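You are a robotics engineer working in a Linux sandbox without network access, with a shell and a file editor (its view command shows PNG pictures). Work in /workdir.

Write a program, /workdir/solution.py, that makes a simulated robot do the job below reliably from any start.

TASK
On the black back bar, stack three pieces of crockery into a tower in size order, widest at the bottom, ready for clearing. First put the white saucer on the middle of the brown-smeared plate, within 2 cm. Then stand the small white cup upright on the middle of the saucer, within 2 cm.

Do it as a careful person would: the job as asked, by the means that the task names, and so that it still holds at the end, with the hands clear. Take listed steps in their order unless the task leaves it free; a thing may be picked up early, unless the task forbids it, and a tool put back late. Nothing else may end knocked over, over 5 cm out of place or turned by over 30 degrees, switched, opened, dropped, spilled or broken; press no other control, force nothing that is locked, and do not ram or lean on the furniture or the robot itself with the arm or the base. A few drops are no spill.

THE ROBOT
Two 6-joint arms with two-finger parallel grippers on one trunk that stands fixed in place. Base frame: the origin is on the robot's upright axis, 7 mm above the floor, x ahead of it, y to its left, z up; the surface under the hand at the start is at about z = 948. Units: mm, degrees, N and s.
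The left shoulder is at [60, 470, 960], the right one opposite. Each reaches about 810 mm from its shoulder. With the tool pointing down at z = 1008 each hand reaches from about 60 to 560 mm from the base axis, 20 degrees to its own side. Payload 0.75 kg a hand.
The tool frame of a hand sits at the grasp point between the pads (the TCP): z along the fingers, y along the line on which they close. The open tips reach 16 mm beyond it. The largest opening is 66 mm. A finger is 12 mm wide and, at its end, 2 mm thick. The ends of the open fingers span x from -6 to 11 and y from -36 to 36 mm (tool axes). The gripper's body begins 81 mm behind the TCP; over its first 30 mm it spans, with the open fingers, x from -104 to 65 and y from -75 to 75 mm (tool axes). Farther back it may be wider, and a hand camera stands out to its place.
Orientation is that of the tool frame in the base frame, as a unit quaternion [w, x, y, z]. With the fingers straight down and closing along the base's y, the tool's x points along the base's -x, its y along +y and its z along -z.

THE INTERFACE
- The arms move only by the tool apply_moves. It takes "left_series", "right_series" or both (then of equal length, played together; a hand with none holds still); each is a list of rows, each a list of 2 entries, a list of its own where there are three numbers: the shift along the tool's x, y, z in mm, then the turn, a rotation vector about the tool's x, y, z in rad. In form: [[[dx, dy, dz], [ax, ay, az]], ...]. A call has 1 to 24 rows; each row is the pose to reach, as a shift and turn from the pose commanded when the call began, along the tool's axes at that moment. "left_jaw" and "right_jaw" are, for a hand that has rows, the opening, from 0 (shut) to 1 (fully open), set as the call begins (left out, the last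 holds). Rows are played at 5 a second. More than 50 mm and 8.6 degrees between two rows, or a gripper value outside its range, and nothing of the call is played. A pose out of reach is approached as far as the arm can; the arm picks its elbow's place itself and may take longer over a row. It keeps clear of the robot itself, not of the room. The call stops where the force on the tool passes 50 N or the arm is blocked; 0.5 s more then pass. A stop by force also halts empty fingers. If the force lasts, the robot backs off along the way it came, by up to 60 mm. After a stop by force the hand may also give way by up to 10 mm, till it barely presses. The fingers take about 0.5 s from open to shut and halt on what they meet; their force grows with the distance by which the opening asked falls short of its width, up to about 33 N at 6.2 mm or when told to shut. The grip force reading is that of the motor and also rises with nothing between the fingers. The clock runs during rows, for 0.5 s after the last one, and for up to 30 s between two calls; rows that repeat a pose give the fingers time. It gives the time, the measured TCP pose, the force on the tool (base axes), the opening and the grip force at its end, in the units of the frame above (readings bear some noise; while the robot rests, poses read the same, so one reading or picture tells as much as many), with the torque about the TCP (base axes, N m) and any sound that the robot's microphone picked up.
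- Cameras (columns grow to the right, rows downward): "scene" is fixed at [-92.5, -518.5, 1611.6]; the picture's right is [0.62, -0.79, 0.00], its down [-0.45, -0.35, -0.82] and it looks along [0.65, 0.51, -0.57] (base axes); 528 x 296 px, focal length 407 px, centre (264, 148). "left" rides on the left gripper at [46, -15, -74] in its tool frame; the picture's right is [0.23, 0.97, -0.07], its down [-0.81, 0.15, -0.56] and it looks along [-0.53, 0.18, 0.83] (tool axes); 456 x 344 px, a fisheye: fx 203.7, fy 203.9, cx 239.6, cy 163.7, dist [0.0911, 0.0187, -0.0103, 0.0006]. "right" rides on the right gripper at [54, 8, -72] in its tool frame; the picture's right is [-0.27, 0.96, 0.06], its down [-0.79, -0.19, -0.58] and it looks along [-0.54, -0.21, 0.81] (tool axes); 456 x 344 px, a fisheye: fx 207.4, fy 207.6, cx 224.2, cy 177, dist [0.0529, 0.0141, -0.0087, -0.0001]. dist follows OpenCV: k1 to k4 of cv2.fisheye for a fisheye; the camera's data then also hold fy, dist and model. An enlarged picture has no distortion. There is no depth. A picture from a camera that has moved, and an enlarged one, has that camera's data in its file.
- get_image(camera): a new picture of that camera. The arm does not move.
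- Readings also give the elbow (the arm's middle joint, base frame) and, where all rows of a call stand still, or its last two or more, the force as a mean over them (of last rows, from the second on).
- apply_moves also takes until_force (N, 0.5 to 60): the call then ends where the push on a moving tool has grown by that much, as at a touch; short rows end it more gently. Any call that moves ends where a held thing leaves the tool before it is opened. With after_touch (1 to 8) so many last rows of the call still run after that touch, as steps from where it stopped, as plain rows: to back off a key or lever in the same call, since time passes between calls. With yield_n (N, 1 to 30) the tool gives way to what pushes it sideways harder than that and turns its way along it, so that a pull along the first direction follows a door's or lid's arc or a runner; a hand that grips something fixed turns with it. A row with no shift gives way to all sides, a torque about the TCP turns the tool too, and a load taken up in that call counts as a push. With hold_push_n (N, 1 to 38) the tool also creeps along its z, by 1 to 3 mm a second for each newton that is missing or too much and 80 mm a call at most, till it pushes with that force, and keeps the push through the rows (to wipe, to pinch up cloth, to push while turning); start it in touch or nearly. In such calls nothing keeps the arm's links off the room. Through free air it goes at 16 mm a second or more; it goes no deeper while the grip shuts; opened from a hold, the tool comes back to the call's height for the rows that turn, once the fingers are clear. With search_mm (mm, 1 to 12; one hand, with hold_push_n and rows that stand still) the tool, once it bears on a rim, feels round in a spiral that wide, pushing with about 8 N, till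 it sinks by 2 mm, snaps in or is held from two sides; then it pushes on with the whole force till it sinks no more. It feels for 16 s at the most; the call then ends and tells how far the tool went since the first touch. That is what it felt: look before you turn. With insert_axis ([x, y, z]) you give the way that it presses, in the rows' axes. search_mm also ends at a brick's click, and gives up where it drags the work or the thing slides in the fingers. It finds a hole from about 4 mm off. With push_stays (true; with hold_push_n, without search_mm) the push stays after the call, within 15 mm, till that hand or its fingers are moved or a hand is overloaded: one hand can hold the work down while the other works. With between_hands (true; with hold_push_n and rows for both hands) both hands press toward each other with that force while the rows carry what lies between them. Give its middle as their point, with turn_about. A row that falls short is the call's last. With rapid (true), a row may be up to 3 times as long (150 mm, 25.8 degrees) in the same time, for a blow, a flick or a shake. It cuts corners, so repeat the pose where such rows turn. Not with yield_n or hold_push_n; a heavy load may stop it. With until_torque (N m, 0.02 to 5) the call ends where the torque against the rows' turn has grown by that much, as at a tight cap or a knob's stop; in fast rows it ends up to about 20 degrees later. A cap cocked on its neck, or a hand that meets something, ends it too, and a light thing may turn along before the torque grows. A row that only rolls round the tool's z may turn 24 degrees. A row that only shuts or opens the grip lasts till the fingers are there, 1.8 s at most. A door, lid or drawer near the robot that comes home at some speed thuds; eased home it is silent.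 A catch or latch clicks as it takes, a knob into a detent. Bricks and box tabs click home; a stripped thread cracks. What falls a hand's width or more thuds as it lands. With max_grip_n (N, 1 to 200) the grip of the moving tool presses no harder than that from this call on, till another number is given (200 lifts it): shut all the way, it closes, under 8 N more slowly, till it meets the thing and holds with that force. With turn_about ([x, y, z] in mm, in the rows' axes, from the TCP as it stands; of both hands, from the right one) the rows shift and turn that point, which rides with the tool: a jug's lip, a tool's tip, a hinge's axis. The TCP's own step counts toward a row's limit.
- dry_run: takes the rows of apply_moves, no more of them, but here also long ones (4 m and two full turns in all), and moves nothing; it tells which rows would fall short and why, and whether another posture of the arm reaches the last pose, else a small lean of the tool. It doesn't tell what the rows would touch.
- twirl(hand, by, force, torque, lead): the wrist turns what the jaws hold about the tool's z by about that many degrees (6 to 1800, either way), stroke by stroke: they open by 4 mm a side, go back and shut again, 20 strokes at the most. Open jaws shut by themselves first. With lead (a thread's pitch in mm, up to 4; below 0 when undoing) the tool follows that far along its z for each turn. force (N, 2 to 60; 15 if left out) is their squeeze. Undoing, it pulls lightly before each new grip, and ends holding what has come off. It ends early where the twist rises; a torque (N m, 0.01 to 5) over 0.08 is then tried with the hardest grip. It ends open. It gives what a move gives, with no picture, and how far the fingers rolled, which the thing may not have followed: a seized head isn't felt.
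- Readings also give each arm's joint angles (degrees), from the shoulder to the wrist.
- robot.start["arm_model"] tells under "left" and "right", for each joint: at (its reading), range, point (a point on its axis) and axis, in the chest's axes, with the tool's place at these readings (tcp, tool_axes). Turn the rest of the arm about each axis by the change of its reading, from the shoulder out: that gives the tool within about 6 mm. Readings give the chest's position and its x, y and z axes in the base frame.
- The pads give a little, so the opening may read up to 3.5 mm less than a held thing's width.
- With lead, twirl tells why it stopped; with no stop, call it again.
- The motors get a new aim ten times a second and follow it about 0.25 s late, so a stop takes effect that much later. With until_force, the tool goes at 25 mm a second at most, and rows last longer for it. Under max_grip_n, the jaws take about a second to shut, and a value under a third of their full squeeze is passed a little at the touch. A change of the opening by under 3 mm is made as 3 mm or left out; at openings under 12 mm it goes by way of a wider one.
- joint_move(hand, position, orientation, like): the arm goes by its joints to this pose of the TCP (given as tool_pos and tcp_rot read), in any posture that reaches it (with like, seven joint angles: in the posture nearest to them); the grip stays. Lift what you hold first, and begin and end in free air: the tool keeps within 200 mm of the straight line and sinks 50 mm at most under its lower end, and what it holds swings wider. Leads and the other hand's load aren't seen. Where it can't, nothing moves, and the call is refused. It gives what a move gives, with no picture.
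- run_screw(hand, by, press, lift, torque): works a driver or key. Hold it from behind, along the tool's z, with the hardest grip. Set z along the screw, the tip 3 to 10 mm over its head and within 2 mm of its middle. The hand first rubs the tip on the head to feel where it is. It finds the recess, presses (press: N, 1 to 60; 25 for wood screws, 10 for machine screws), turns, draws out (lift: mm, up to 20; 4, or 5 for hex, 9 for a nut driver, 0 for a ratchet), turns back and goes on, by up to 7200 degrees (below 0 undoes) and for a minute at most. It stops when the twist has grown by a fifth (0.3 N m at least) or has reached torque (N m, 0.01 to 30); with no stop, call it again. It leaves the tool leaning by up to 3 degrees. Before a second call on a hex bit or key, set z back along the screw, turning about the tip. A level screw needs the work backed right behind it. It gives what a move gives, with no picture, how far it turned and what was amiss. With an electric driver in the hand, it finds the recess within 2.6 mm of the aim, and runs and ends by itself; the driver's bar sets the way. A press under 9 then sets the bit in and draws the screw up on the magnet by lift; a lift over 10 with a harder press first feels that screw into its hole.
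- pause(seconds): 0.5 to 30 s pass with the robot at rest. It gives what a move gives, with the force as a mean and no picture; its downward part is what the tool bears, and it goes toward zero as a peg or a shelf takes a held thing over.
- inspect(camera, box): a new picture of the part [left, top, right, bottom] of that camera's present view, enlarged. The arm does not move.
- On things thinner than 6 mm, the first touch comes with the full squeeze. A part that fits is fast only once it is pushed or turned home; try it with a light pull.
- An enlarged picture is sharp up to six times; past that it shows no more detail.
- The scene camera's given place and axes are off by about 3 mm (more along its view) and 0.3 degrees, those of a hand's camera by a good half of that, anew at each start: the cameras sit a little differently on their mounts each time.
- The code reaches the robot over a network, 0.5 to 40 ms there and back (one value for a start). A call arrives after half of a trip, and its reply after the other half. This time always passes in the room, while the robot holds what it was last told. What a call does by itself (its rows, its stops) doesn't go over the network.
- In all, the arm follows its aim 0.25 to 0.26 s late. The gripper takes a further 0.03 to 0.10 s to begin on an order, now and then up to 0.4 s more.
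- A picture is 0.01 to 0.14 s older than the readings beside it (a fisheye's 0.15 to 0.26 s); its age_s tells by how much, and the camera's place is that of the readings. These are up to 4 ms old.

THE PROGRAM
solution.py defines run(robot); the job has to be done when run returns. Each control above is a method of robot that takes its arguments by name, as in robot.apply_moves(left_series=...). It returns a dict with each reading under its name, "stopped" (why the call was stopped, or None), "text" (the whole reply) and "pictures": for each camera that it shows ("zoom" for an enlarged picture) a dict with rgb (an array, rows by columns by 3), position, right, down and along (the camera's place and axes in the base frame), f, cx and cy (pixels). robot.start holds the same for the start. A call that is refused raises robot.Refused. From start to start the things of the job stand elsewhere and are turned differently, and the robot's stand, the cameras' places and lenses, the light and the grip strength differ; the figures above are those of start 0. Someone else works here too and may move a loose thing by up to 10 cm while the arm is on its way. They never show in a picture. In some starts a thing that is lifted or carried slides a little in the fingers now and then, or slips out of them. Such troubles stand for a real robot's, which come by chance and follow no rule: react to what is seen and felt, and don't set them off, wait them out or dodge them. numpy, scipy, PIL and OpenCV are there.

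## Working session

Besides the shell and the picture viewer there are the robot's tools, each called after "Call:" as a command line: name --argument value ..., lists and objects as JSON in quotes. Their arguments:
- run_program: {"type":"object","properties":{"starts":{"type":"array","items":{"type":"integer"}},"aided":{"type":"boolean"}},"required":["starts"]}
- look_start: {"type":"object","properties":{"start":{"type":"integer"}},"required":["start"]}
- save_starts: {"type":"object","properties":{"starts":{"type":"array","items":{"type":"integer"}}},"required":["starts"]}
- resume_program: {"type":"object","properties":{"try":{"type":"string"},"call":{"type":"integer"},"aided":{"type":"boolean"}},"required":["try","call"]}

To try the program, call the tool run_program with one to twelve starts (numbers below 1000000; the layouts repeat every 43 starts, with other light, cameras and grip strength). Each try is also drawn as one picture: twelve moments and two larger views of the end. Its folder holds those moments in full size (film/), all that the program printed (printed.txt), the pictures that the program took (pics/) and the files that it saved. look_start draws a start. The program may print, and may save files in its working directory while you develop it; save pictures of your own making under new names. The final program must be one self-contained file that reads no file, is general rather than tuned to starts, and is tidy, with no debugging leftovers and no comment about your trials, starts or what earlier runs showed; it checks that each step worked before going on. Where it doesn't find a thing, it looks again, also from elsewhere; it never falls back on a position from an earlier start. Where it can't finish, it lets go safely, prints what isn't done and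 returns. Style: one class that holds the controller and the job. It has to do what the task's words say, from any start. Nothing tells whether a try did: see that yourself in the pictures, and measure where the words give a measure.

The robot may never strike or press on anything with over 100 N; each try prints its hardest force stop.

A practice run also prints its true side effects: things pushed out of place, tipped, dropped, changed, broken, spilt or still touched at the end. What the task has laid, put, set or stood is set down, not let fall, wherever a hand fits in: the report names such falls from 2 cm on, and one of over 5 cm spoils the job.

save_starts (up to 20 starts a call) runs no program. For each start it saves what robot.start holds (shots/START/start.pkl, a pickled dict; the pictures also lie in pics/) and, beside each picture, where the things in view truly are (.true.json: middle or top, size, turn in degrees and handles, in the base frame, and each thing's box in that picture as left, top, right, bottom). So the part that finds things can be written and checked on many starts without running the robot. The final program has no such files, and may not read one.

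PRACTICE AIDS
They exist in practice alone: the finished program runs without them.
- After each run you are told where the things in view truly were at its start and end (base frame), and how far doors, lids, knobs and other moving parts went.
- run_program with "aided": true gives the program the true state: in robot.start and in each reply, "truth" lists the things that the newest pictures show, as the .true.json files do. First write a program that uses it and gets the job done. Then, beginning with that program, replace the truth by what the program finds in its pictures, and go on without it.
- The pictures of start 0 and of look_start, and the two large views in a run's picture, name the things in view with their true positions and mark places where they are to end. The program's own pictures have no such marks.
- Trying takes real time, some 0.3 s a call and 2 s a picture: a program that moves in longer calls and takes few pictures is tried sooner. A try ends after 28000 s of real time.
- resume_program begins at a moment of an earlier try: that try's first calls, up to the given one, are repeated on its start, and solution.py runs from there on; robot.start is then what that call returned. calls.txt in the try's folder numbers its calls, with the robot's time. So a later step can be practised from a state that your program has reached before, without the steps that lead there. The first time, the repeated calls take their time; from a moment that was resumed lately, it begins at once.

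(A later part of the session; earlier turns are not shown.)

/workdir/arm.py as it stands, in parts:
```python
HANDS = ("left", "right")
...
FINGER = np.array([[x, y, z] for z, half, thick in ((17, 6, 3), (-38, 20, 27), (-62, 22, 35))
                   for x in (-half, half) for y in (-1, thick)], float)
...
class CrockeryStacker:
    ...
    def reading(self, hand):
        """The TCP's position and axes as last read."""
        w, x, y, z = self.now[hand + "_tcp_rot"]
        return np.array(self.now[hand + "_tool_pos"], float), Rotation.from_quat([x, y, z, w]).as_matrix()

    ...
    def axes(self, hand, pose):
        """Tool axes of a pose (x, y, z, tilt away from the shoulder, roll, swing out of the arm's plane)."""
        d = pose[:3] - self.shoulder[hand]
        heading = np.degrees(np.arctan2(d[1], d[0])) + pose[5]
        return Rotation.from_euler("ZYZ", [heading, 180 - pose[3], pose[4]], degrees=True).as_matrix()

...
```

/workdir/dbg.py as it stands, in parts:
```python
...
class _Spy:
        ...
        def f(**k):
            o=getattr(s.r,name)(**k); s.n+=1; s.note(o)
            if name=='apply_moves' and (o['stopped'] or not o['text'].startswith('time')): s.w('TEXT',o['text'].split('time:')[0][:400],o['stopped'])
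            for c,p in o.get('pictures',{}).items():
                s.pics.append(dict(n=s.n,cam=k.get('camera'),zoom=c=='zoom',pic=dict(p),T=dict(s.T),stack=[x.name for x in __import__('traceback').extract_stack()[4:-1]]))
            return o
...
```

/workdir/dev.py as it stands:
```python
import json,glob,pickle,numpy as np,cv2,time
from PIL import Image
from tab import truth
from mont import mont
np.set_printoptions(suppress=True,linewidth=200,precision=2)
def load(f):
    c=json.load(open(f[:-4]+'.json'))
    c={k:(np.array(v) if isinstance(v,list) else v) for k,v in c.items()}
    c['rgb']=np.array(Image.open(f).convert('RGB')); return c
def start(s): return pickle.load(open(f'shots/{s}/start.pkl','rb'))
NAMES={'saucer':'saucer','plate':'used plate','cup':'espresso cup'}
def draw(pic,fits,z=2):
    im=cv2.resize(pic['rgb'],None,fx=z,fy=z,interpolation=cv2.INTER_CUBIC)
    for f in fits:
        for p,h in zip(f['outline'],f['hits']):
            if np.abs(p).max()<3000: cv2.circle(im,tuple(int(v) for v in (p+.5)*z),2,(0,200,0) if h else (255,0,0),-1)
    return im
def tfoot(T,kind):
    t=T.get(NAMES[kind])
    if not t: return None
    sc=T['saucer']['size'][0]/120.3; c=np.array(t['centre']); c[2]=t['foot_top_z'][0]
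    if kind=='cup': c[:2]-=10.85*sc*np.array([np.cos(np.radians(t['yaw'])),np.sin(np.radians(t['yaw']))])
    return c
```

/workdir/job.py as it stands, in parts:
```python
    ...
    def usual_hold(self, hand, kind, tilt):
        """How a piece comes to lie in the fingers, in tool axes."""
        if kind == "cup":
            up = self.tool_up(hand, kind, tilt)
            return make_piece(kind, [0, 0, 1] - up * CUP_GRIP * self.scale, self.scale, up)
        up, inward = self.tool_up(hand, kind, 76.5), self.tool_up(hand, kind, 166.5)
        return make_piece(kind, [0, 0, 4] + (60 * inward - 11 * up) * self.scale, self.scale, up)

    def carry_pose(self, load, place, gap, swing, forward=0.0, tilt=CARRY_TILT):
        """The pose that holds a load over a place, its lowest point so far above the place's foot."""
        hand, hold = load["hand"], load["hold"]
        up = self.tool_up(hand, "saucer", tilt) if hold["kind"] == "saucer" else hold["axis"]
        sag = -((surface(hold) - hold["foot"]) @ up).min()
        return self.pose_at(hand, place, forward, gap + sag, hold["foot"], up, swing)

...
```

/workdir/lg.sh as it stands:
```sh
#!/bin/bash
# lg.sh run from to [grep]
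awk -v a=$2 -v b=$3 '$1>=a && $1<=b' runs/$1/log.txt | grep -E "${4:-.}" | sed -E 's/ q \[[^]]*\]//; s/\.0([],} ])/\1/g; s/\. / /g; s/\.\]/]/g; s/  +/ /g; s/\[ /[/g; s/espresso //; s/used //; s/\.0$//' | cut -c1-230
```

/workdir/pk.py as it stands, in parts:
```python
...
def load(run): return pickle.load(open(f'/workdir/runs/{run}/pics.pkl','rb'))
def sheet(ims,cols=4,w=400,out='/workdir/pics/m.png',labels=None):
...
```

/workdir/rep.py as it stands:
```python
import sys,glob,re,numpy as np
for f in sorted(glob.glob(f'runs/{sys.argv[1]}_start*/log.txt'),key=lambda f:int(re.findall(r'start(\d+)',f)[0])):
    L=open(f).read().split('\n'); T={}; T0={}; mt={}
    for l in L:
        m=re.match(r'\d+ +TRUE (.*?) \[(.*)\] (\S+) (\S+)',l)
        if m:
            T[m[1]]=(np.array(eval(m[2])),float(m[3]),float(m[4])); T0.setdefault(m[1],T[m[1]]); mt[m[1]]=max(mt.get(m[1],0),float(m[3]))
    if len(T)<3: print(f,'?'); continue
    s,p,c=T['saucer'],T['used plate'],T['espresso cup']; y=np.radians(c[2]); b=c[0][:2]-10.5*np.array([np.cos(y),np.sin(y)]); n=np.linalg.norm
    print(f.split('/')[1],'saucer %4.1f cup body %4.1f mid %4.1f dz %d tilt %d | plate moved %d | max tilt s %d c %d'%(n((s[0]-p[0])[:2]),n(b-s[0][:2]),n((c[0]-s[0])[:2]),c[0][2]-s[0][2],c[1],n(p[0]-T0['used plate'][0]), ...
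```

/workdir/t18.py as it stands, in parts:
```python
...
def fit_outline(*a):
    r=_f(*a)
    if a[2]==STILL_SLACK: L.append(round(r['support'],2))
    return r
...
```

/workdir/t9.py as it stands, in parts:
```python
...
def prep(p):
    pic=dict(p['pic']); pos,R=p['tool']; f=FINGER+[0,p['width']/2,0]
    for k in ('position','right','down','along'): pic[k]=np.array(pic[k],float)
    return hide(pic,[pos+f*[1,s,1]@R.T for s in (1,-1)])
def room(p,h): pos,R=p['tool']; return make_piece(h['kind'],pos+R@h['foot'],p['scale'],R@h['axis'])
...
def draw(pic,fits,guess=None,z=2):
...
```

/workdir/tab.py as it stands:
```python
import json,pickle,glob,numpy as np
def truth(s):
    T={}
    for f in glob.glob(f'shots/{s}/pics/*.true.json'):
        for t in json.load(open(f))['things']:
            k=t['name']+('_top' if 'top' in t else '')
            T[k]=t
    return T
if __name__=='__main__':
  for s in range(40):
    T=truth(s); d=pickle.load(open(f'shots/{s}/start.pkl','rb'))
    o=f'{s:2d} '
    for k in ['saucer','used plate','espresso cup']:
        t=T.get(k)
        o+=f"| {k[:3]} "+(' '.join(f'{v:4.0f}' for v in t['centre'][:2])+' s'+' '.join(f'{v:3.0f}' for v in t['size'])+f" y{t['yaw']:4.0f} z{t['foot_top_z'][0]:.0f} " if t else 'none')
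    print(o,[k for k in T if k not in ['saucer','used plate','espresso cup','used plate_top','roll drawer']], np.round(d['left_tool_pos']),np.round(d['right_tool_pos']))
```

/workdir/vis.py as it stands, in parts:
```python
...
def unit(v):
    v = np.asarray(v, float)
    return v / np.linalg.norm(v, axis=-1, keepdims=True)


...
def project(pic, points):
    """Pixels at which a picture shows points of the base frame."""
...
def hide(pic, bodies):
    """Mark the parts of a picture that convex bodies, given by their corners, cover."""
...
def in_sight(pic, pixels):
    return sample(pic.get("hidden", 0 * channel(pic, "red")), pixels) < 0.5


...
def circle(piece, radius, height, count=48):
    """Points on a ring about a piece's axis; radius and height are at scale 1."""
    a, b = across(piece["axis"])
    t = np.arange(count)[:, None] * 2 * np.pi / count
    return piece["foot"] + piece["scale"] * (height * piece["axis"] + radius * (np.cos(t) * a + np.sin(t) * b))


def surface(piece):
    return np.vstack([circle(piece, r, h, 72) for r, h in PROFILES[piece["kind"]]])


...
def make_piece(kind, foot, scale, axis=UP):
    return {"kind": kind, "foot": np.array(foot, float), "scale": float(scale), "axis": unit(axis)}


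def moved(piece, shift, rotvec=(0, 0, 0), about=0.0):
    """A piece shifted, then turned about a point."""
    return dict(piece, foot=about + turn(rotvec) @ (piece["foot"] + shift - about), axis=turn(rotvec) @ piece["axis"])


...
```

```bash
cd /workdir && python3 rep.py 013 | cut -c1-250; ./lg.sh 013_start43 25 70 'TRUE saucer|hold|PRINT|track|SURVEY|PLAN'; cat t9.py; cat pk.py
```

```text
013_start10 saucer  3.0 cup body  6.2 mid 16.4 dz 28 tilt 0 | plate moved 0 | max tilt s 18 c 2 [3. 0.] [6. 2.] []
013_start43 saucer 232.8 cup body 404.0 mid 407.0 dz 21 tilt 0 | plate moved 0 | max tilt s 22 c 0 [ 42. 229.] [ 174. -365.] ['57 the plate is not where it was.', '150 the plate is not where it was.', '245 the plate is not where it was.', '342 the pl
013_start44 saucer  3.6 cup body  1.5 mid  9.1 dz 28 tilt 0 | plate moved 0 | max tilt s 22 c 3 [-2. -3.] [-1.  0.] ['53 the plate is not where it was.', '145 the saucer slid in the fingers and was put d', '191 the saucer slid in the fingers and was 
013_start45 saucer  5.8 cup body  2.8 mid  8.6 dz 25 tilt 0 | plate moved 1 | max tilt s 18 c 2 [ 3. -5.] [-3.  1.] ['79 the cup is not where it was.']
013_start46 saucer 10.4 cup body  3.4 mid  7.1 dz 25 tilt 0 | plate moved 0 | max tilt s 18 c 2 [-3. 10.] [-3. -0.] []
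013_start47 saucer  3.2 cup body  3.6 mid  7.3 dz 26 tilt 0 | plate moved 0 | max tilt s 19 c 2 [ 3. -1.] [-2. -3.] ['46 the saucer slid in the fingers and was put d', '91 the saucer slid in the fingers and was put d', '166 the cup has been moved.']
013_start51 saucer  7.8 cup body  3.7 mid  7.1 dz 25 tilt 0 | plate moved 0 | max tilt s 18 c 6 [-5.  6.] [-3.  1.] ['75 the cup has been moved.']
013_start52 saucer  3.2 cup body  3.6 mid  8.1 dz 26 tilt 0 | plate moved 1 | max tilt s 18 c 3 [ 1. -3.] [-2. -3.] []
013_start56 saucer  3.2 cup body  1.7 mid  9.8 dz 25 tilt 0 | plate moved 1 | max tilt s 18 c 10 [1. 3.] [ 0. -2.] ['90 the cup has been moved.']
013_start57 saucer 319.1 cup body 469.8 mid 471.2 dz 21 tilt 0 | plate moved 0 | max tilt s 20 c 0 [-124.  294.] [ -65. -465.] ['97 the plate is not where it was.', '223 the plate is not where it was.', '307 the saucer is not where it was.', '394 the
013_start58 saucer  5.8 cup body  1.5 mid 10.2 dz 28 tilt 0 | plate moved 0 | max tilt s 19 c 2 [ 5. -3.] [-0.  1.] []
013_start67 saucer  4.1 cup body  3.1 mid  8.2 dz 25 tilt 0 | plate moved 2 | max tilt s 18 c 3 [ 4. -1.] [-2.  2.] ['14 the saucer has been moved.']
31 TRUE saucer [448, 147, 955] 0 -34
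32 TRUE saucer [450, 151, 957] 4 -34
33 TRUE saucer [449, 146, 966] 19 -34
34 TRUE saucer [453, 143, 977] 13 -35
35 TRUE saucer [450, 144, 978] 13 -35
36 hold [-1.8 1.4 63.2] [0.03 0.97 -0.23] 0.88 
37 TRUE saucer [461, 100, 981] 13 -37
38 hold [-1.7 1.2 63.2] [0.03 0.97 -0.22] 0.88 
39 TRUE saucer [471, 56, 982] 13 -40
40 hold [-1.7 1.4 63.2] [0.03 0.97 -0.22] 0.88 
41 TRUE saucer [480, 15, 983] 13 -43
42 hold [-1.8 1.2 63.2] [0.03 0.97 -0.22] 0.88 
43 TRUE saucer [483, -22, 983] 13 -46
44 hold [-1.9 1 63.2] [0.04 0.97 -0.22] 0.88 
45 TRUE saucer [486, -61, 993] 13 -48
46 hold [-1.8 1.1 63.2] [0.04 0.97 -0.22] 0.88 
47 TRUE saucer [488, -98, 992] 13 -51
48 hold [-1.9 0.7 63.2] [0.04 0.97 -0.22] 0.88 
49 TRUE saucer [488, -133, 995] 13 -54
50 hold [-1.8 1 63.2] [0.04 0.97 -0.22] 0.88 
51 TRUE saucer [485, -167, 995] 13 -57
52 hold [-1.8 0.8 63.2] [0.04 0.98 -0.22] 0.88 
53 TRUE saucer [482, -199, 994] 13 -59
54 hold [-1.8 0.9 63.2] [0.04 0.98 -0.22] 0.88 
55 TRUE saucer [476, -229, 995] 13 -62
56 hold [-1.8 0.9 63.2] [0.03 0.98 -0.22] 0.88 
57 PRINT Looking again: the plate is not where it was.
58 TRUE saucer [481, -200, 996] 13 -60
59 hold [-1.9 1 63.2] [0.03 0.97 -0.22] 0.88 
60 TRUE saucer [486, -168, 994] 13 -57
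61 hold [-1.8 0.7 63.1] [0.04 0.97 -0.22] 0.88 
62 TRUE saucer [489, -134, 995] 13 -54
63 hold [-1.9 0.9 63.1] [0.04 0.98 -0.22] 0.88 
64 TRUE saucer [489, -98, 993] 13 -51
65 hold [-1.9 0.8 63.1] [0.04 0.98 -0.22] 0.88 
66 TRUE saucer [489, -62, 993] 13 -49
67 hold [-1.9 0.7 63.1] [0.04 0.98 -0.22] 0.88 
68 TRUE saucer [486, -24, 981] 13 -46
69 hold [-1.9 0.9 63.1] [0.04 0.98 -0.22] 0.88 
70 TRUE saucer [479, 16, 982] 13 -43
import pk,sys,numpy as np,cv2,time
exec(open('vis.py').read()+open('arm.py').read().split('class Setback')[0])
np.set_printoptions(suppress=True,precision=2,linewidth=200)
def prep(p):
    pic=dict(p['pic']); pos,R=p['tool']; f=FINGER+[0,p['width']/2,0]
    for k in ('position','right','down','along'): pic[k]=np.array(pic[k],float)
    return hide(pic,[pos+f*[1,s,1]@R.T for s in (1,-1)])
def room(p,h): pos,R=p['tool']; return make_piece(h['kind'],pos+R@h['foot'],p['scale'],R@h['axis'])
def tool(p,h): pos,R=p['tool']; return make_piece(h['kind'],(h['foot']-pos)@R,p['scale'],h['axis']@R)
def draw(pic,fits,guess=None,z=2):
    im=cv2.resize(np.ascontiguousarray(pic['rgb'],np.uint8),None,fx=z,fy=z,interpolation=cv2.INTER_CUBIC)
    if guess is not None:
        for u,v in project(pic,surface(guess)): cv2.circle(im,(int((u+.5)*z),int((v+.5)*z)),1,(0,120,255),-1)
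    for f in fits:
        for (u,v),h in zip(f['outline'],f['hits']): cv2.circle(im,(int((u+.5)*z),int((v+.5)*z)),2,(0,255,0) if h else (255,0,0),-1)
    c=fits[0]['outline'].mean(0)*z; r=int(max(np.ptp(fits[0]['outline'],axis=0))*z*0.62)+10
    x0,y0=max(int(c[0]-r*1.3),0),max(int(c[1]-r),0)
    return im[y0:y0+2*r,x0:x0+int(2.6*r)]
if __name__=='__main__':
    ims=[];lab=[]
    for st in (5,6,8,9,10,11,13,14,31):
        for p in pk.load(f'011_start{st}'):
            if 'guess' in p and p['guess']['kind']=='cup' and p['args'][0]==CLOSE_SLACK:
                pic=prep(p); g=dict(p['guess'],scale=p['scale']); f=fit_outline(pic,g,*p['args'][:2])
                print(st,p['n'],round(p['scale'],3),round(p['T']['saucer']['size'][0]/120,3),round(f['support'],2),tool(p,f)['foot']-tool(p,g)['foot'],f['foot']-g['foot'])
                ims.append(draw(pic,[f],g)); lab.append(f"{st} {p['n']}")
    pk.sheet(ims,5,360,labels=lab)
import pickle,sys,numpy as np,cv2
from PIL import Image
def load(run): return pickle.load(open(f'/workdir/runs/{run}/pics.pkl','rb'))
def sheet(ims,cols=4,w=400,out='/workdir/pics/m.png',labels=None):
    tiles=[]
    h=int(w*0.76)
    for i,im in enumerate(ims):
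        im=np.ascontiguousarray(np.asarray(im,np.uint8)); s=min(w/im.shape[1],h/im.shape[0])
        im=cv2.resize(im,(int(im.shape[1]*s),int(im.shape[0]*s)),interpolation=cv2.INTER_AREA if s<1 else cv2.INTER_CUBIC)
        t=np.zeros((h,w,3),np.uint8); t[:im.shape[0],:im.shape[1]]=im
        if labels: cv2.putText(t,str(labels[i]),(2,12),0,0.45,(255,255,0),1)
        tiles.append(t)
    while len(tiles)%cols: tiles.append(np.zeros((h,w,3),np.uint8))
    Image.fromarray(np.vstack([np.hstack(tiles[i:i+cols]) for i in range(0,len(tiles),cols)])).save(out)
if __name__=='__main__':
    P=load(sys.argv[1]); a,b=(int(sys.argv[2]),int(sys.argv[3])) if len(sys.argv)>2 else (0,9999)
    P=[p for p in P if a<=p['n']<=b][:24]
    sheet([p['pic']['rgb'] for p in P],labels=[f"{p['n']} {p['cam']} {'/'.join(p['stack'][-3:])}" for p in P])
```

```bash
cd /workdir && cat > t20.py <<'E'
from t9 import *
import glob
ims=[];lab=[]
for d in sorted(glob.glob('runs/013_start*')):
    n=0
    for p in pk.load(d[5:]):
        if 'guess' in p and p['guess']['kind']=='plate' and p.get('hold') and p['hold']['kind']=='saucer':
            pic=prep(p); g=dict(p['guess'],scale=p['scale']); pic=hide(pic,[surface(room(p,p['hold']))]); f=fit_outline(pic,g,*p['args'][:2])
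            pic['rgb']=(pic['rgb']*(1-0.25*(pic['hidden'][...,None]>0.5)*np.array([1,1,0]))).astype(np.uint8)
            sh=in_sight(pic,f['outline']).sum()
            print(d,p['n'],round(f['support'],2),f['hits'].sum(),sh)
            n+=1
            if n==1: ims.append(draw(pic,[f])); lab.append(f"{d[14:]} {p['n']} {f['support']:.2f}")
pk.sheet(ims,4,380,labels=lab)
E
python3 t20.py
```

```text
runs/013_start10 51 0.76 30 30
runs/013_start43 57 0.48 19 19
runs/013_start43 150 0.45 18 18
runs/013_start43 245 0.45 18 18
runs/013_start43 342 0.45 18 18
runs/013_start43 437 0.45 18 18
runs/013_start43 580 0.45 18 18
runs/013_start43 731 0.45 18 18
runs/013_start43 810 0.45 18 18
runs/013_start44 53 0.45 18 19
runs/013_start44 235 0.45 18 19
runs/013_start44 345 0.51 20 20
runs/013_start44 348 0.53 21 21
runs/013_start45 47 0.38 15 33
runs/013_start45 51 0.83 33 33
runs/013_start46 49 0.68 27 27
runs/013_start46 52 0.81 32 32
runs/013_start47 137 0.73 29 29
runs/013_start47 140 0.63 25 26
runs/013_start51 48 0.76 30 30
runs/013_start52 44 0.58 23 25
runs/013_start52 47 0.78 31 31
runs/013_start56 58 0.93 37 37
runs/013_start56 61 0.81 32 34
runs/013_start57 97 0.45 18 18
runs/013_start57 223 0.4 16 17
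runs/013_start57 491 0.43 17 17
runs/013_start57 616 0.43 17 17
runs/013_start57 746 0.38 15 17
runs/013_start57 1059 0.4 16 16
runs/013_start57 1191 0.43 17 17
runs/013_start58 41 0.58 23 25
runs/013_start67 61 0.76 30 30
```

View /workdir/pics/m.png

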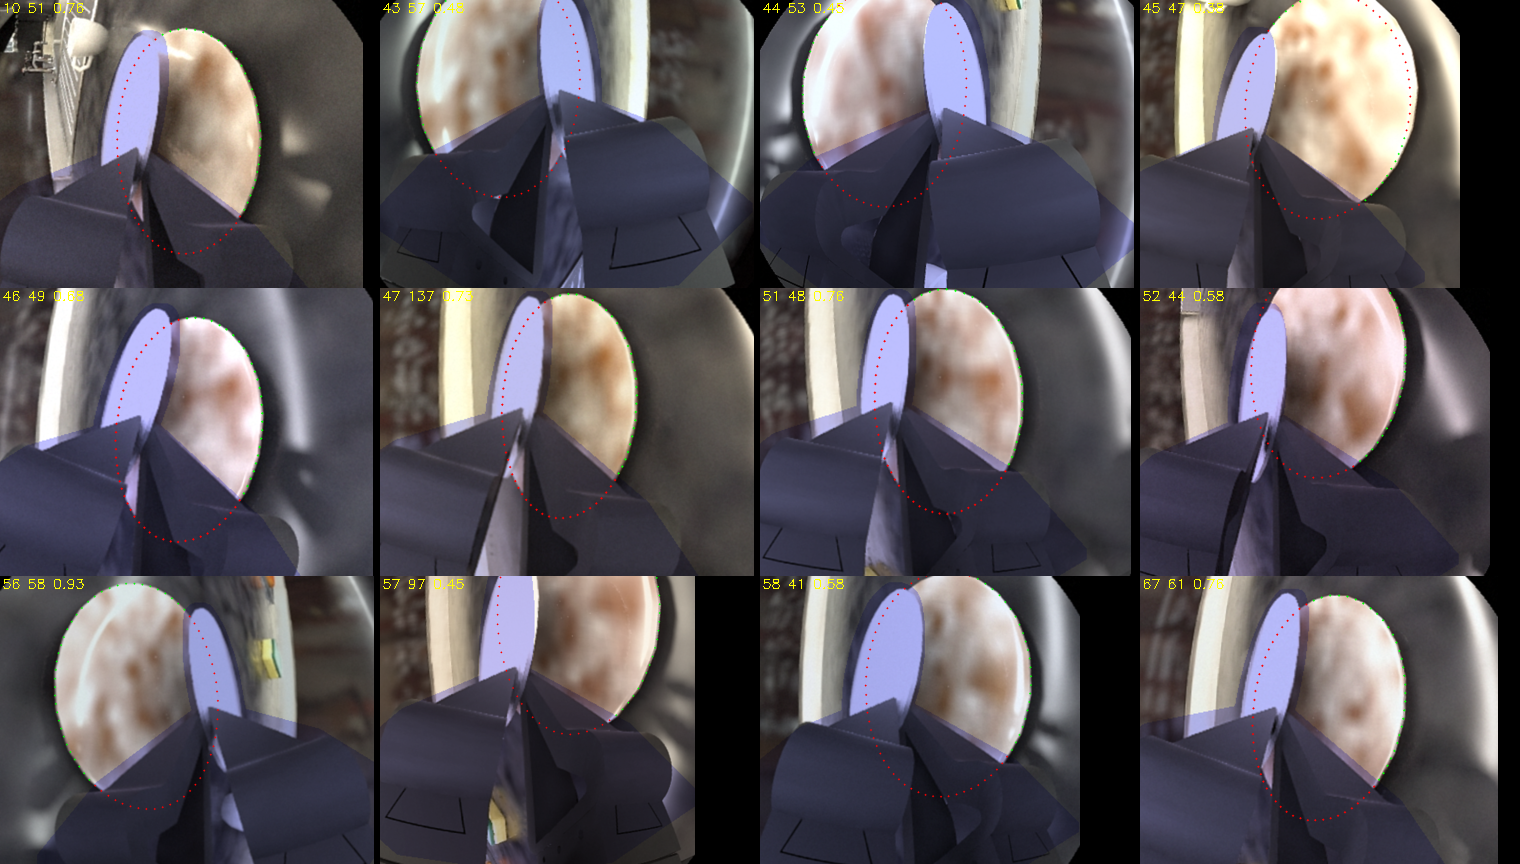

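```bash
cd /workdir && cat > t21.py <<'E'
from dev import *
exec(open('vis.py').read()+open('arm.py').read()+open('job.py').read())
np.set_printoptions(suppress=True,precision=0,linewidth=200)
class R: pass
for kind,G,FW,SD in (('saucer',(30,40),(-40,-20,0,20,40),(-20,0,15,30,45,60)),('cup',(46,),(-90,-70,-50,-30,0),(-30,0,30))):
  res={}
  for s in range(40):
    r=R(); r.start=start(s); c=CrockeryStacker(r); c.scale=1.04; c.level=950
    for hand in HANDS:
        p0=r.start['pictures'][hand]; pos,Rr=c.reading(hand)
        cam={k:np.array(p0[k])@Rr for k in ('right','down','along')}; cp=(np.array(p0['position'])-pos)@Rr
        plate=make_piece('plate',[480,c.shoulder[hand][1]*.4,950],c.scale)
        load=dict(hand=hand,hold=c.usual_hold(hand,kind,52))
        for g in G:
            pose=c.carry_pose(load,plate,g,0); A=c.axes(hand,pose)
            pic=dict(p0,position=pose[:3]+A@cp,**{k:A@v for k,v in cam.items()})
            f=FINGER+[0,1.5 if kind=='saucer' else 31,0]; h=load['hold']
            pic=hide(pic,[pose[:3]+f*[1,sd,1]@A.T for sd in (1,-1)]+[surface(make_piece(kind,pose[:3]+A@h['foot'],c.scale,A@h['axis']))])
            ah=unit(A[:,2]*[1,1,0]); side=A[:,0] if kind=='saucer' else A[:,1]
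            for fw in FW:
                for sd in SD:
                    n=in_sight(pic,project(pic,circle(moved(plate,-fw*ah-sd*side),84.8,14.4,72))).sum()
                    res.setdefault((g,fw,sd),[]).append(n)
  for g in G:
    print(kind,g,'side',SD)
    for fw in FW: print(fw,*[np.percentile(res[g,fw,sd],[0,10,50]) for sd in SD])
E
python3 t21.py; ./lg.sh 013_start57 20 100 'TRUE saucer|hold|PRINT|track|SURVEY|PLAN| mv' | tail -50
```

```text
saucer 30 side (-20, 0, 15, 30, 45, 60)
-40 [ 9. 10. 14.] [ 9. 11. 14.] [ 9. 12. 18.] [10. 12. 14.] [ 8.  9. 11.] [5. 6. 7.]
-20 [ 9. 10. 13.] [ 9. 11. 14.] [10. 12. 20.] [11. 15. 16.] [10. 12. 13.] [ 7.  9. 10.]
0 [ 9. 10. 13.] [ 9. 11. 14.] [10. 12. 20.] [11. 17. 18.] [13. 13. 15.] [10. 10. 12.]
20 [ 4. 10. 13.] [10. 11. 16.] [10. 13. 22.] [13. 19. 20.] [14. 16. 17.] [12. 12. 14.]
40 [1. 3. 7.] [ 3. 10. 17.] [12. 17. 24.] [19. 21. 22.] [17. 17. 19.] [13. 14. 15.]
saucer 40 side (-20, 0, 15, 30, 45, 60)
-40 [ 9. 12. 14.] [10. 12. 16.] [11. 13. 20.] [12. 15. 17.] [11. 12. 13.] [ 7.  9. 10.]
-20 [10. 12. 14.] [10. 12. 17.] [10. 13. 21.] [12. 17. 19.] [13. 14. 16.] [10. 11. 13.]
0 [10. 12. 14.] [10. 12. 18.] [11. 15. 23.] [13. 19. 20.] [15. 16. 17.] [12. 13. 14.]
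20 [ 5. 11. 16.] [11. 14. 21.] [11. 19. 25.] [18. 20. 22.] [17. 17. 19.] [14. 15. 16.]
40 [ 2.  6. 11.] [ 4. 13. 22.] [14. 22. 27.] [22. 23. 25.] [18. 20. 22.] [16. 17. 18.]
cup 46 side (-30, 0, 30)
-90 [24. 36. 44.] [33. 40. 46.] [25. 34. 44.]
-70 [26. 33. 41.] [30. 35. 41.] [25. 32. 42.]
-50 [25. 31. 36.] [28. 31. 36.] [24. 30. 37.]
-30 [23. 27. 33.] [25. 29. 34.] [22. 27. 33.]
0 [19. 22. 27.] [19. 24. 29.] [16. 23. 27.]
64 mv l [383 510 1014 51 -90 0] e [-1.6 0.3 0.7] F [-2 1 9] w 21.9
65 track close saucer [464.6 517.2 977.5] [0 0]
66 mv l [385 508 1008 51 -90 0] e [0.2 0.2 0.3] F [-2 3 8] w 21.9
67 mv l [386 508 1006 51 -90 0] e [-0 -0.1 0.3] F [-1 1 8] w 21.9
68 mv l [387 508 1004 51 -90 0] e [1.1 -0.3 -0.1] F [-1 -0 7] w 21.9
69 mv l [388 508 1002 51 -90 0] e [0.7 -0.6 -0.1] F [-2 1 9] w 21.9
70 mv l [389 508 1000 51 -90 0] e [0.5 -0.8 0.3] F [-1 -0 8] w 21.9
71 mv l [390 509 998 51 -90 0] e [0.9 -1 1.4] F [-4 -2 11] w 21.9
72 mv l [391 509 996 51 -90 0] e [0.7 -0.9 3.5] F [-9 -0 13] w 21.9
73 mv l [392 509 1002 51 -90 0] e [0.3 -0.1 0.4] F [4 1 -11] w 21.9
74 mv l [399 510 1001 51 -90 0] e [0.1 -0 -0.2] F [-11 -3 -1] w 21.9
75 mv l [405 510 1001 51 -90 0] e [-0.1 0.3 -0.2] F [-11 0 -2] w 21.9
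76 TRUE saucer [472, 522, 982] 0 61
76 mv l [411 511 1001 51 -90 0] e [0 -0.4 -0.3] F [-10 -2 -0] w 21.9
77 TRUE saucer [477, 523, 985] 6 59
78 TRUE saucer [473, 521, 994] 19 59
78 mv l [412 511 1023 58 -90 0] e [-0.4 -0.2 0.2] F [12 2 0] w 2.9
79 TRUE saucer [472, 525, 1004] 13 60
79 mv l [409 511 1029 65 -90 0] e [-0.3 -2.1 -0.2] F [14 1 0] w 2.9
80 hold [3.8 -1.2 68.4] [0.06 -0.97 -0.24] 0.88 
81 TRUE saucer [485, 505, 1007] 13 57
81 mv l [421 492 1031 65 -90 0] e [0.1 -0.3 -0.7] F [-12 -1 -1] w 3
82 hold [3.7 -1 68.4] [0.06 -0.97 -0.24] 0.88 
83 TRUE saucer [503, 479, 1008] 13 53
83 mv l [438 468 1032 65 -90 0] e [0.7 1.4 0.3] F [-11 0 -2] w 3
84 hold [3.7 -1.2 68.4] [0.06 -0.97 -0.24] 0.88 
85 TRUE saucer [519, 448, 1016] 13 50
85 mv l [455 442 1042 65 -90 0] e [-0.4 1 -2.9] F [-11 2 -5] w 3
86 hold [3.6 -1.2 68.4] [0.06 -0.97 -0.24] 0.88 
87 TRUE saucer [537, 419, 1018] 13 46
87 mv l [471 414 1042 65 -90 0] e [1.2 2.4 -0.7] F [-12 2 -2] w 3
88 hold [3.5 -1.2 68.3] [0.06 -0.97 -0.24] 0.88 
89 TRUE saucer [548, 382, 1019] 13 42
89 mv l [485 384 1042 65 -90 0] e [-0.7 0.3 0.5] F [-11 4 -1] w 3
90 hold [3.5 -1 68.3] [0.06 -0.97 -0.24] 0.88 
91 TRUE saucer [562, 346, 1020] 13 38
91 mv l [498 351 1043 65 -90 0] e [0.1 0.4 0.5] F [-11 3 -4] w 3
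92 hold [3.5 -1.3 68.3] [0.06 -0.97 -0.24] 0.88 
93 TRUE saucer [571, 308, 1017] 13 35
93 mv l [508 316 1042 65 -90 0] e [-0.8 1 -2.1] F [-12 3 -3] w 3
94 hold [3.4 -1.3 68.3] [0.06 -0.97 -0.24] 0.88 
95 TRUE saucer [581, 268, 1016] 13 31
95 mv l [517 279 1042 65 -90 0] e [1 1.5 -3 ] F [-12 5 -2] w 3
96 hold [3.5 -1.2 68.3] [0.06 -0.97 -0.24] 0.88 
97 PRINT Looking again: the plate is not where it was.
98 TRUE saucer [569, 303, 1017] 13 34
98 mv l [508 316 1042 65 -90 0] e [-2.3 -3.9 -2 ] F [16 -6 -2] w 3
99 TRUE saucer [571, 306, 1022] 13 34
99 mv l [508 316 1042 65 -90 0] e [-0.6 -1.1 2.4] F [2 -1 -10] w 3
100 hold [3.5 -0.9 68.3] [0.06 -0.97 -0.24] 0.88 
```

```bash
cd /workdir && for s in 43 44 47 57; do echo == $s; ./lg.sh 013_start$s 0 2000 'TRUE saucer|hold|PRINT' | grep -B3 -A7 SLID | cut -c1-70 | paste -sd'|' | sed 's/|--|/\n/g; s/TRUE saucer//g' | cut -c1-520; done; ./lg.sh 013_start57 0 66 'PRINT|track|SURVEY|PLAN'
```

```text
== 43
508  [479, 190, 966] 19 -43|509  [476, 187, 967] 21 -43|511  [475, 187, 968] 22 -43|512 hold [-2.4 -8 71.2] [0.01 1 -0.09] 0.86 SLID|513  [472, 182, 967] 21 -43|514  [473, 182, 967] 21 -43|515  [473, 183, 966] 19 -43|516  [473, 183, 965] 17 -43|517  [474, 183, 965] 16 -43|518  [474, 183, 961] 10 -44|519  [478, 189, 955] 0 -44
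== 44
126  [455, 108, 959] 12 121|127 hold [1.9 1.1 64.1] [0.03 -0.97 -0.23] 0.96 |128  [469, 77, 959] 22 122|129 hold [3.8 7.9 63.5] [0.04 -1 -0.03] 0.88 SLID|130  [468, 76, 945] 19 122|131  [469, 75, 945] 19 122|132  [469, 75, 944] 18 122|133  [469, 74, 944] 17 122|134  [469, 75, 943] 16 122|135  [468, 76, 940] 11 122|136  [466, 76, 937] 6 125
172  [473, 68, 937] 6 125|173  [475, 72, 944] 18 126|174  [477, 74, 967] 12 126|175 hold [-3.8 0.2 64.7] [0.07 -0.97 -0.24] 0.86 SLID|176  [471, 81, 943] 15 126|178  [472, 80, 943] 15 126|179  [472, 80, 942] 14 126|181  [471, 82, 939] 8 127|182  [469, 81, 937] 5 130|183  [470, 80, 934] 0 130|191 PRINT Looking again: the saucer slid in the fingers and was put do
287  [466, 63, 937] 5 125|288  [468, 65, 945] 18 127|289  [469, 67, 969] 12 127|290 hold [-1.7 1.9 70.4] [-0.04 -0.97 -0.23] 0.9 SLID|291  [464, 75, 946] 15 127|292  [465, 75, 945] 15 127|293  [466, 75, 943] 15 128|294  [466, 75, 942] 14 128|295  [466, 74, 942] 14 128|296  [466, 76, 939] 10 127|297  [464, 76, 937] 5 130
== 47
28  [543, 365, 870] 5 61|29  [541, 366, 877] 18 62|30  [538, 364, 887] 13 62|31 hold [-2 -1.8 68.8] [-0.01 -0.98 -0.21] 0.96 SLID|32  [532, 367, 878] 16 62|33  [531, 366, 876] 16 62|34  [531, 366, 875] 15 62|35  [532, 366, 875] 15 62|36  [533, 365, 875] 14 62|37  [531, 366, 872] 8 60|38  [534, 367, 869] 4 60
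73  [549, 366, 869] 4 61|74  [547, 366, 877] 19 62|75  [545, 365, 888] 13 61|76 hold [-1.4 -2 69.2] [-0.01 -0.98 -0.22] 0.96 SLID|77  [541, 366, 876] 17 60|78  [541, 363, 876] 16 59|79  [541, 363, 875] 15 59|80  [541, 363, 875] 14 59|81  [542, 363, 874] 13 59|82  [540, 364, 870] 6 57|83  [543, 365, 867] 0 55
== 57
377  [458, 521, 985] 5 67|378  [456, 526, 997] 17 68|379  [454, 530, 1011] 10 69|380 hold [2.9 -1.6 70.9] [-0.01 -0.96 -0.27] 0.88 SLID|381  [446, 528, 999] 13 69|382  [447, 528, 998] 13 69|383  [447, 528, 996] 13 69|384  [448, 529, 994] 13 69|385  [448, 529, 993] 13 69|386  [446, 529, 988] 10 68|387  [445, 526, 986] 6 73
856  [459, 529, 985] 4 83|857  [457, 530, 992] 17 84|858  [456, 534, 1006] 12 85|859 hold [0.5 -1.9 71.8] [-0.05 -0.96 -0.26] 0.91 SLID|860  [451, 537, 996] 14 85|861  [450, 537, 993] 15 86|862  [450, 538, 992] 15 86|863  [450, 538, 991] 15 86|864  [451, 538, 991] 14 86|865  [450, 539, 987] 8 86|866  [449, 536, 985] 6 90
946  [459, 530, 984] 4 90|947  [457, 531, 994] 19 88|948  [457, 535, 1007] 12 90|949 hold [4.2 -1.8 71.3] [0.03 -0.97 -0.25] 0.88 SLID|950  [448, 535, 996] 15 90|951  [449, 537, 996] 15 90|952  [450, 538, 995] 15 90|953  [450, 537, 993] 15 90|954  [450, 537, 991] 15 90|955  [449, 538, 987] 9 90|956  [447, 535, 986] 6 96
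1293  [457, 539, 984] 4 110|1294  [455, 541, 994] 18 109|1295  [454, 545, 1007] 11 110|1296 hold [2.8 -2 71.6] [-0.03 -0.96 -0.26] 0.88 SLID|1297  [447, 546, 997] 14 110|1298  [449, 547, 996] 14 110|1299  [449, 548, 995] 14 110|1300  [449, 547, 993] 14 110|1301  [449, 547, 991] 14 110|1302  [447, 548, 988] 9 111|1303  [447, 545, 985] 6 115
59 SURVEY level 967.6 scale 1.039 handle 0 {'plate': [576, 260, 968], 'cup': [383, 88, 967], 'saucer': [479, 524, 967]} {}
59 PLAN saucer {'hand': 'left', 'tilt': 65, 'swing': 0, 'effort': 10.59327887661479}
61 track saucer [465.5 523.1 975.5] skew [-0.9 -0 -5.9] sup 0.98
63 track saucer [464.3 519.8 977.5] skew [-0.9 -0 -6.1] sup 1
65 track close saucer [464.6 517.2 977.5] [0 0]
```

```bash
cd /workdir && python3 pk.py 013_start57 0 56; ./lg.sh 013_start43 845 890 'TRUE saucer|PRINT|track|SURVEY|PLAN|touch|jaws'; ./lg.sh 013_start57 298 308 ; ./lg.sh 013_start45 66 80 'TRUE esp|PRINT|track|SURVEY|PLAN|closely'
```

```text
849 SURVEY level 943.5 scale 1.007 handle 5 {'plate': [474, -228, 943], 'cup': [688, -364, 943], 'saucer': [577, 14, 943]} {}
849 PLAN saucer {'hand': 'right', 'tilt': 65, 'swing': 40, 'effort': 53.966458581404694}
851 track saucer [570.8 6.3 946.5] skew [-1.2 -0 -1 ] sup 0.89
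852 TRUE saucer [502, -17, 955] 0 -61
853 TRUE saucer [499, -18, 955] 0 -61
854 track saucer [496 -20.2 946.4] skew [-1.8 -0 -0.9] sup 0.05
854 PRINT Looking again: the saucer has been moved.
861 SURVEY level 943.5 scale 1.007 handle 5 {'plate': [474, -228, 943], 'cup': [688, -364, 943], 'saucer': [502, -13, 943]} {}
861 PLAN saucer {'hand': 'right', 'tilt': 65, 'swing': 0, 'effort': 101.50901866661098}
863 track saucer [496.9 -20 946.7] skew [-1.2 -0 0.3] sup 1
865 track saucer [496.4 -19.9 946.9] skew [-1.5 0 0.5] sup 1
867 track close saucer [496.1 -19.7 946.4] [0 0]
871 touch 7.5
874 TRUE saucer [502, -15, 955] 0 -61
875 TRUE saucer [507, -10, 955] 0 -61
876 TRUE saucer [512, -5, 955] 0 -60
876 jaws 0 0
878 PRINT Looking again: the saucer is not in the fingers.
885 SURVEY level 943.5 scale 1.007 handle 5 {'plate': [474, -228, 943], 'cup': [688, -364, 943], 'saucer': [515, -0, 943]} {}
885 PRINT Not done: the saucer is not seen on the middle of the plate.
885 PRINT Not done: the cup is not seen on the middle of the saucer.
298 mv r [500 -470 1173 55 0 0] e [-0.1 -3.7 1.5] F [-2 -2 3] w 65.9
300 mv r [459 -284 1173 55 0 0] e [-0.4 2.2 -2 ] F [-2 -2 -1] w 65.9
303 SURVEY level 972.8 scale 1.031 handle 0 {'plate': [574, 252, 973], 'cup': [383, 81, 972], 'saucer': [742, 605, 987]} {}
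303 PLAN saucer {'hand': 'left', 'tilt': 65, 'swing': 0, 'effort': 12}
305 mv l [655 588 1112 51 -90 0] e [0.1 -4.7 -7.7] F [-17 -4 -6] w 22.2
306 mv l [655 588 1112 51 -90 0] e [-0.1 1 -3.4] F [-18 -4 -8] w 22.2
307 PRINT Looking again: the saucer is not where it was.
74 SURVEY level 859 scale 0.92 handle 0 {'plate': [567, -19, 859], 'cup': [636, -205, 859], 'saucer': [570, -24, 865]} {'saucer': [3, -5, 6]}
74 PLAN cup {'hand': 'right', 'tilt': 50, 'swing': 0, 'effort': 2}
77 track cup [616 -204.9 864.5] skew [-0 1 0.3] sup 0.97
78 TRUE cup [702, -194, 888] 0 4
79 PRINT Looking again: the cup is not where it was.
```

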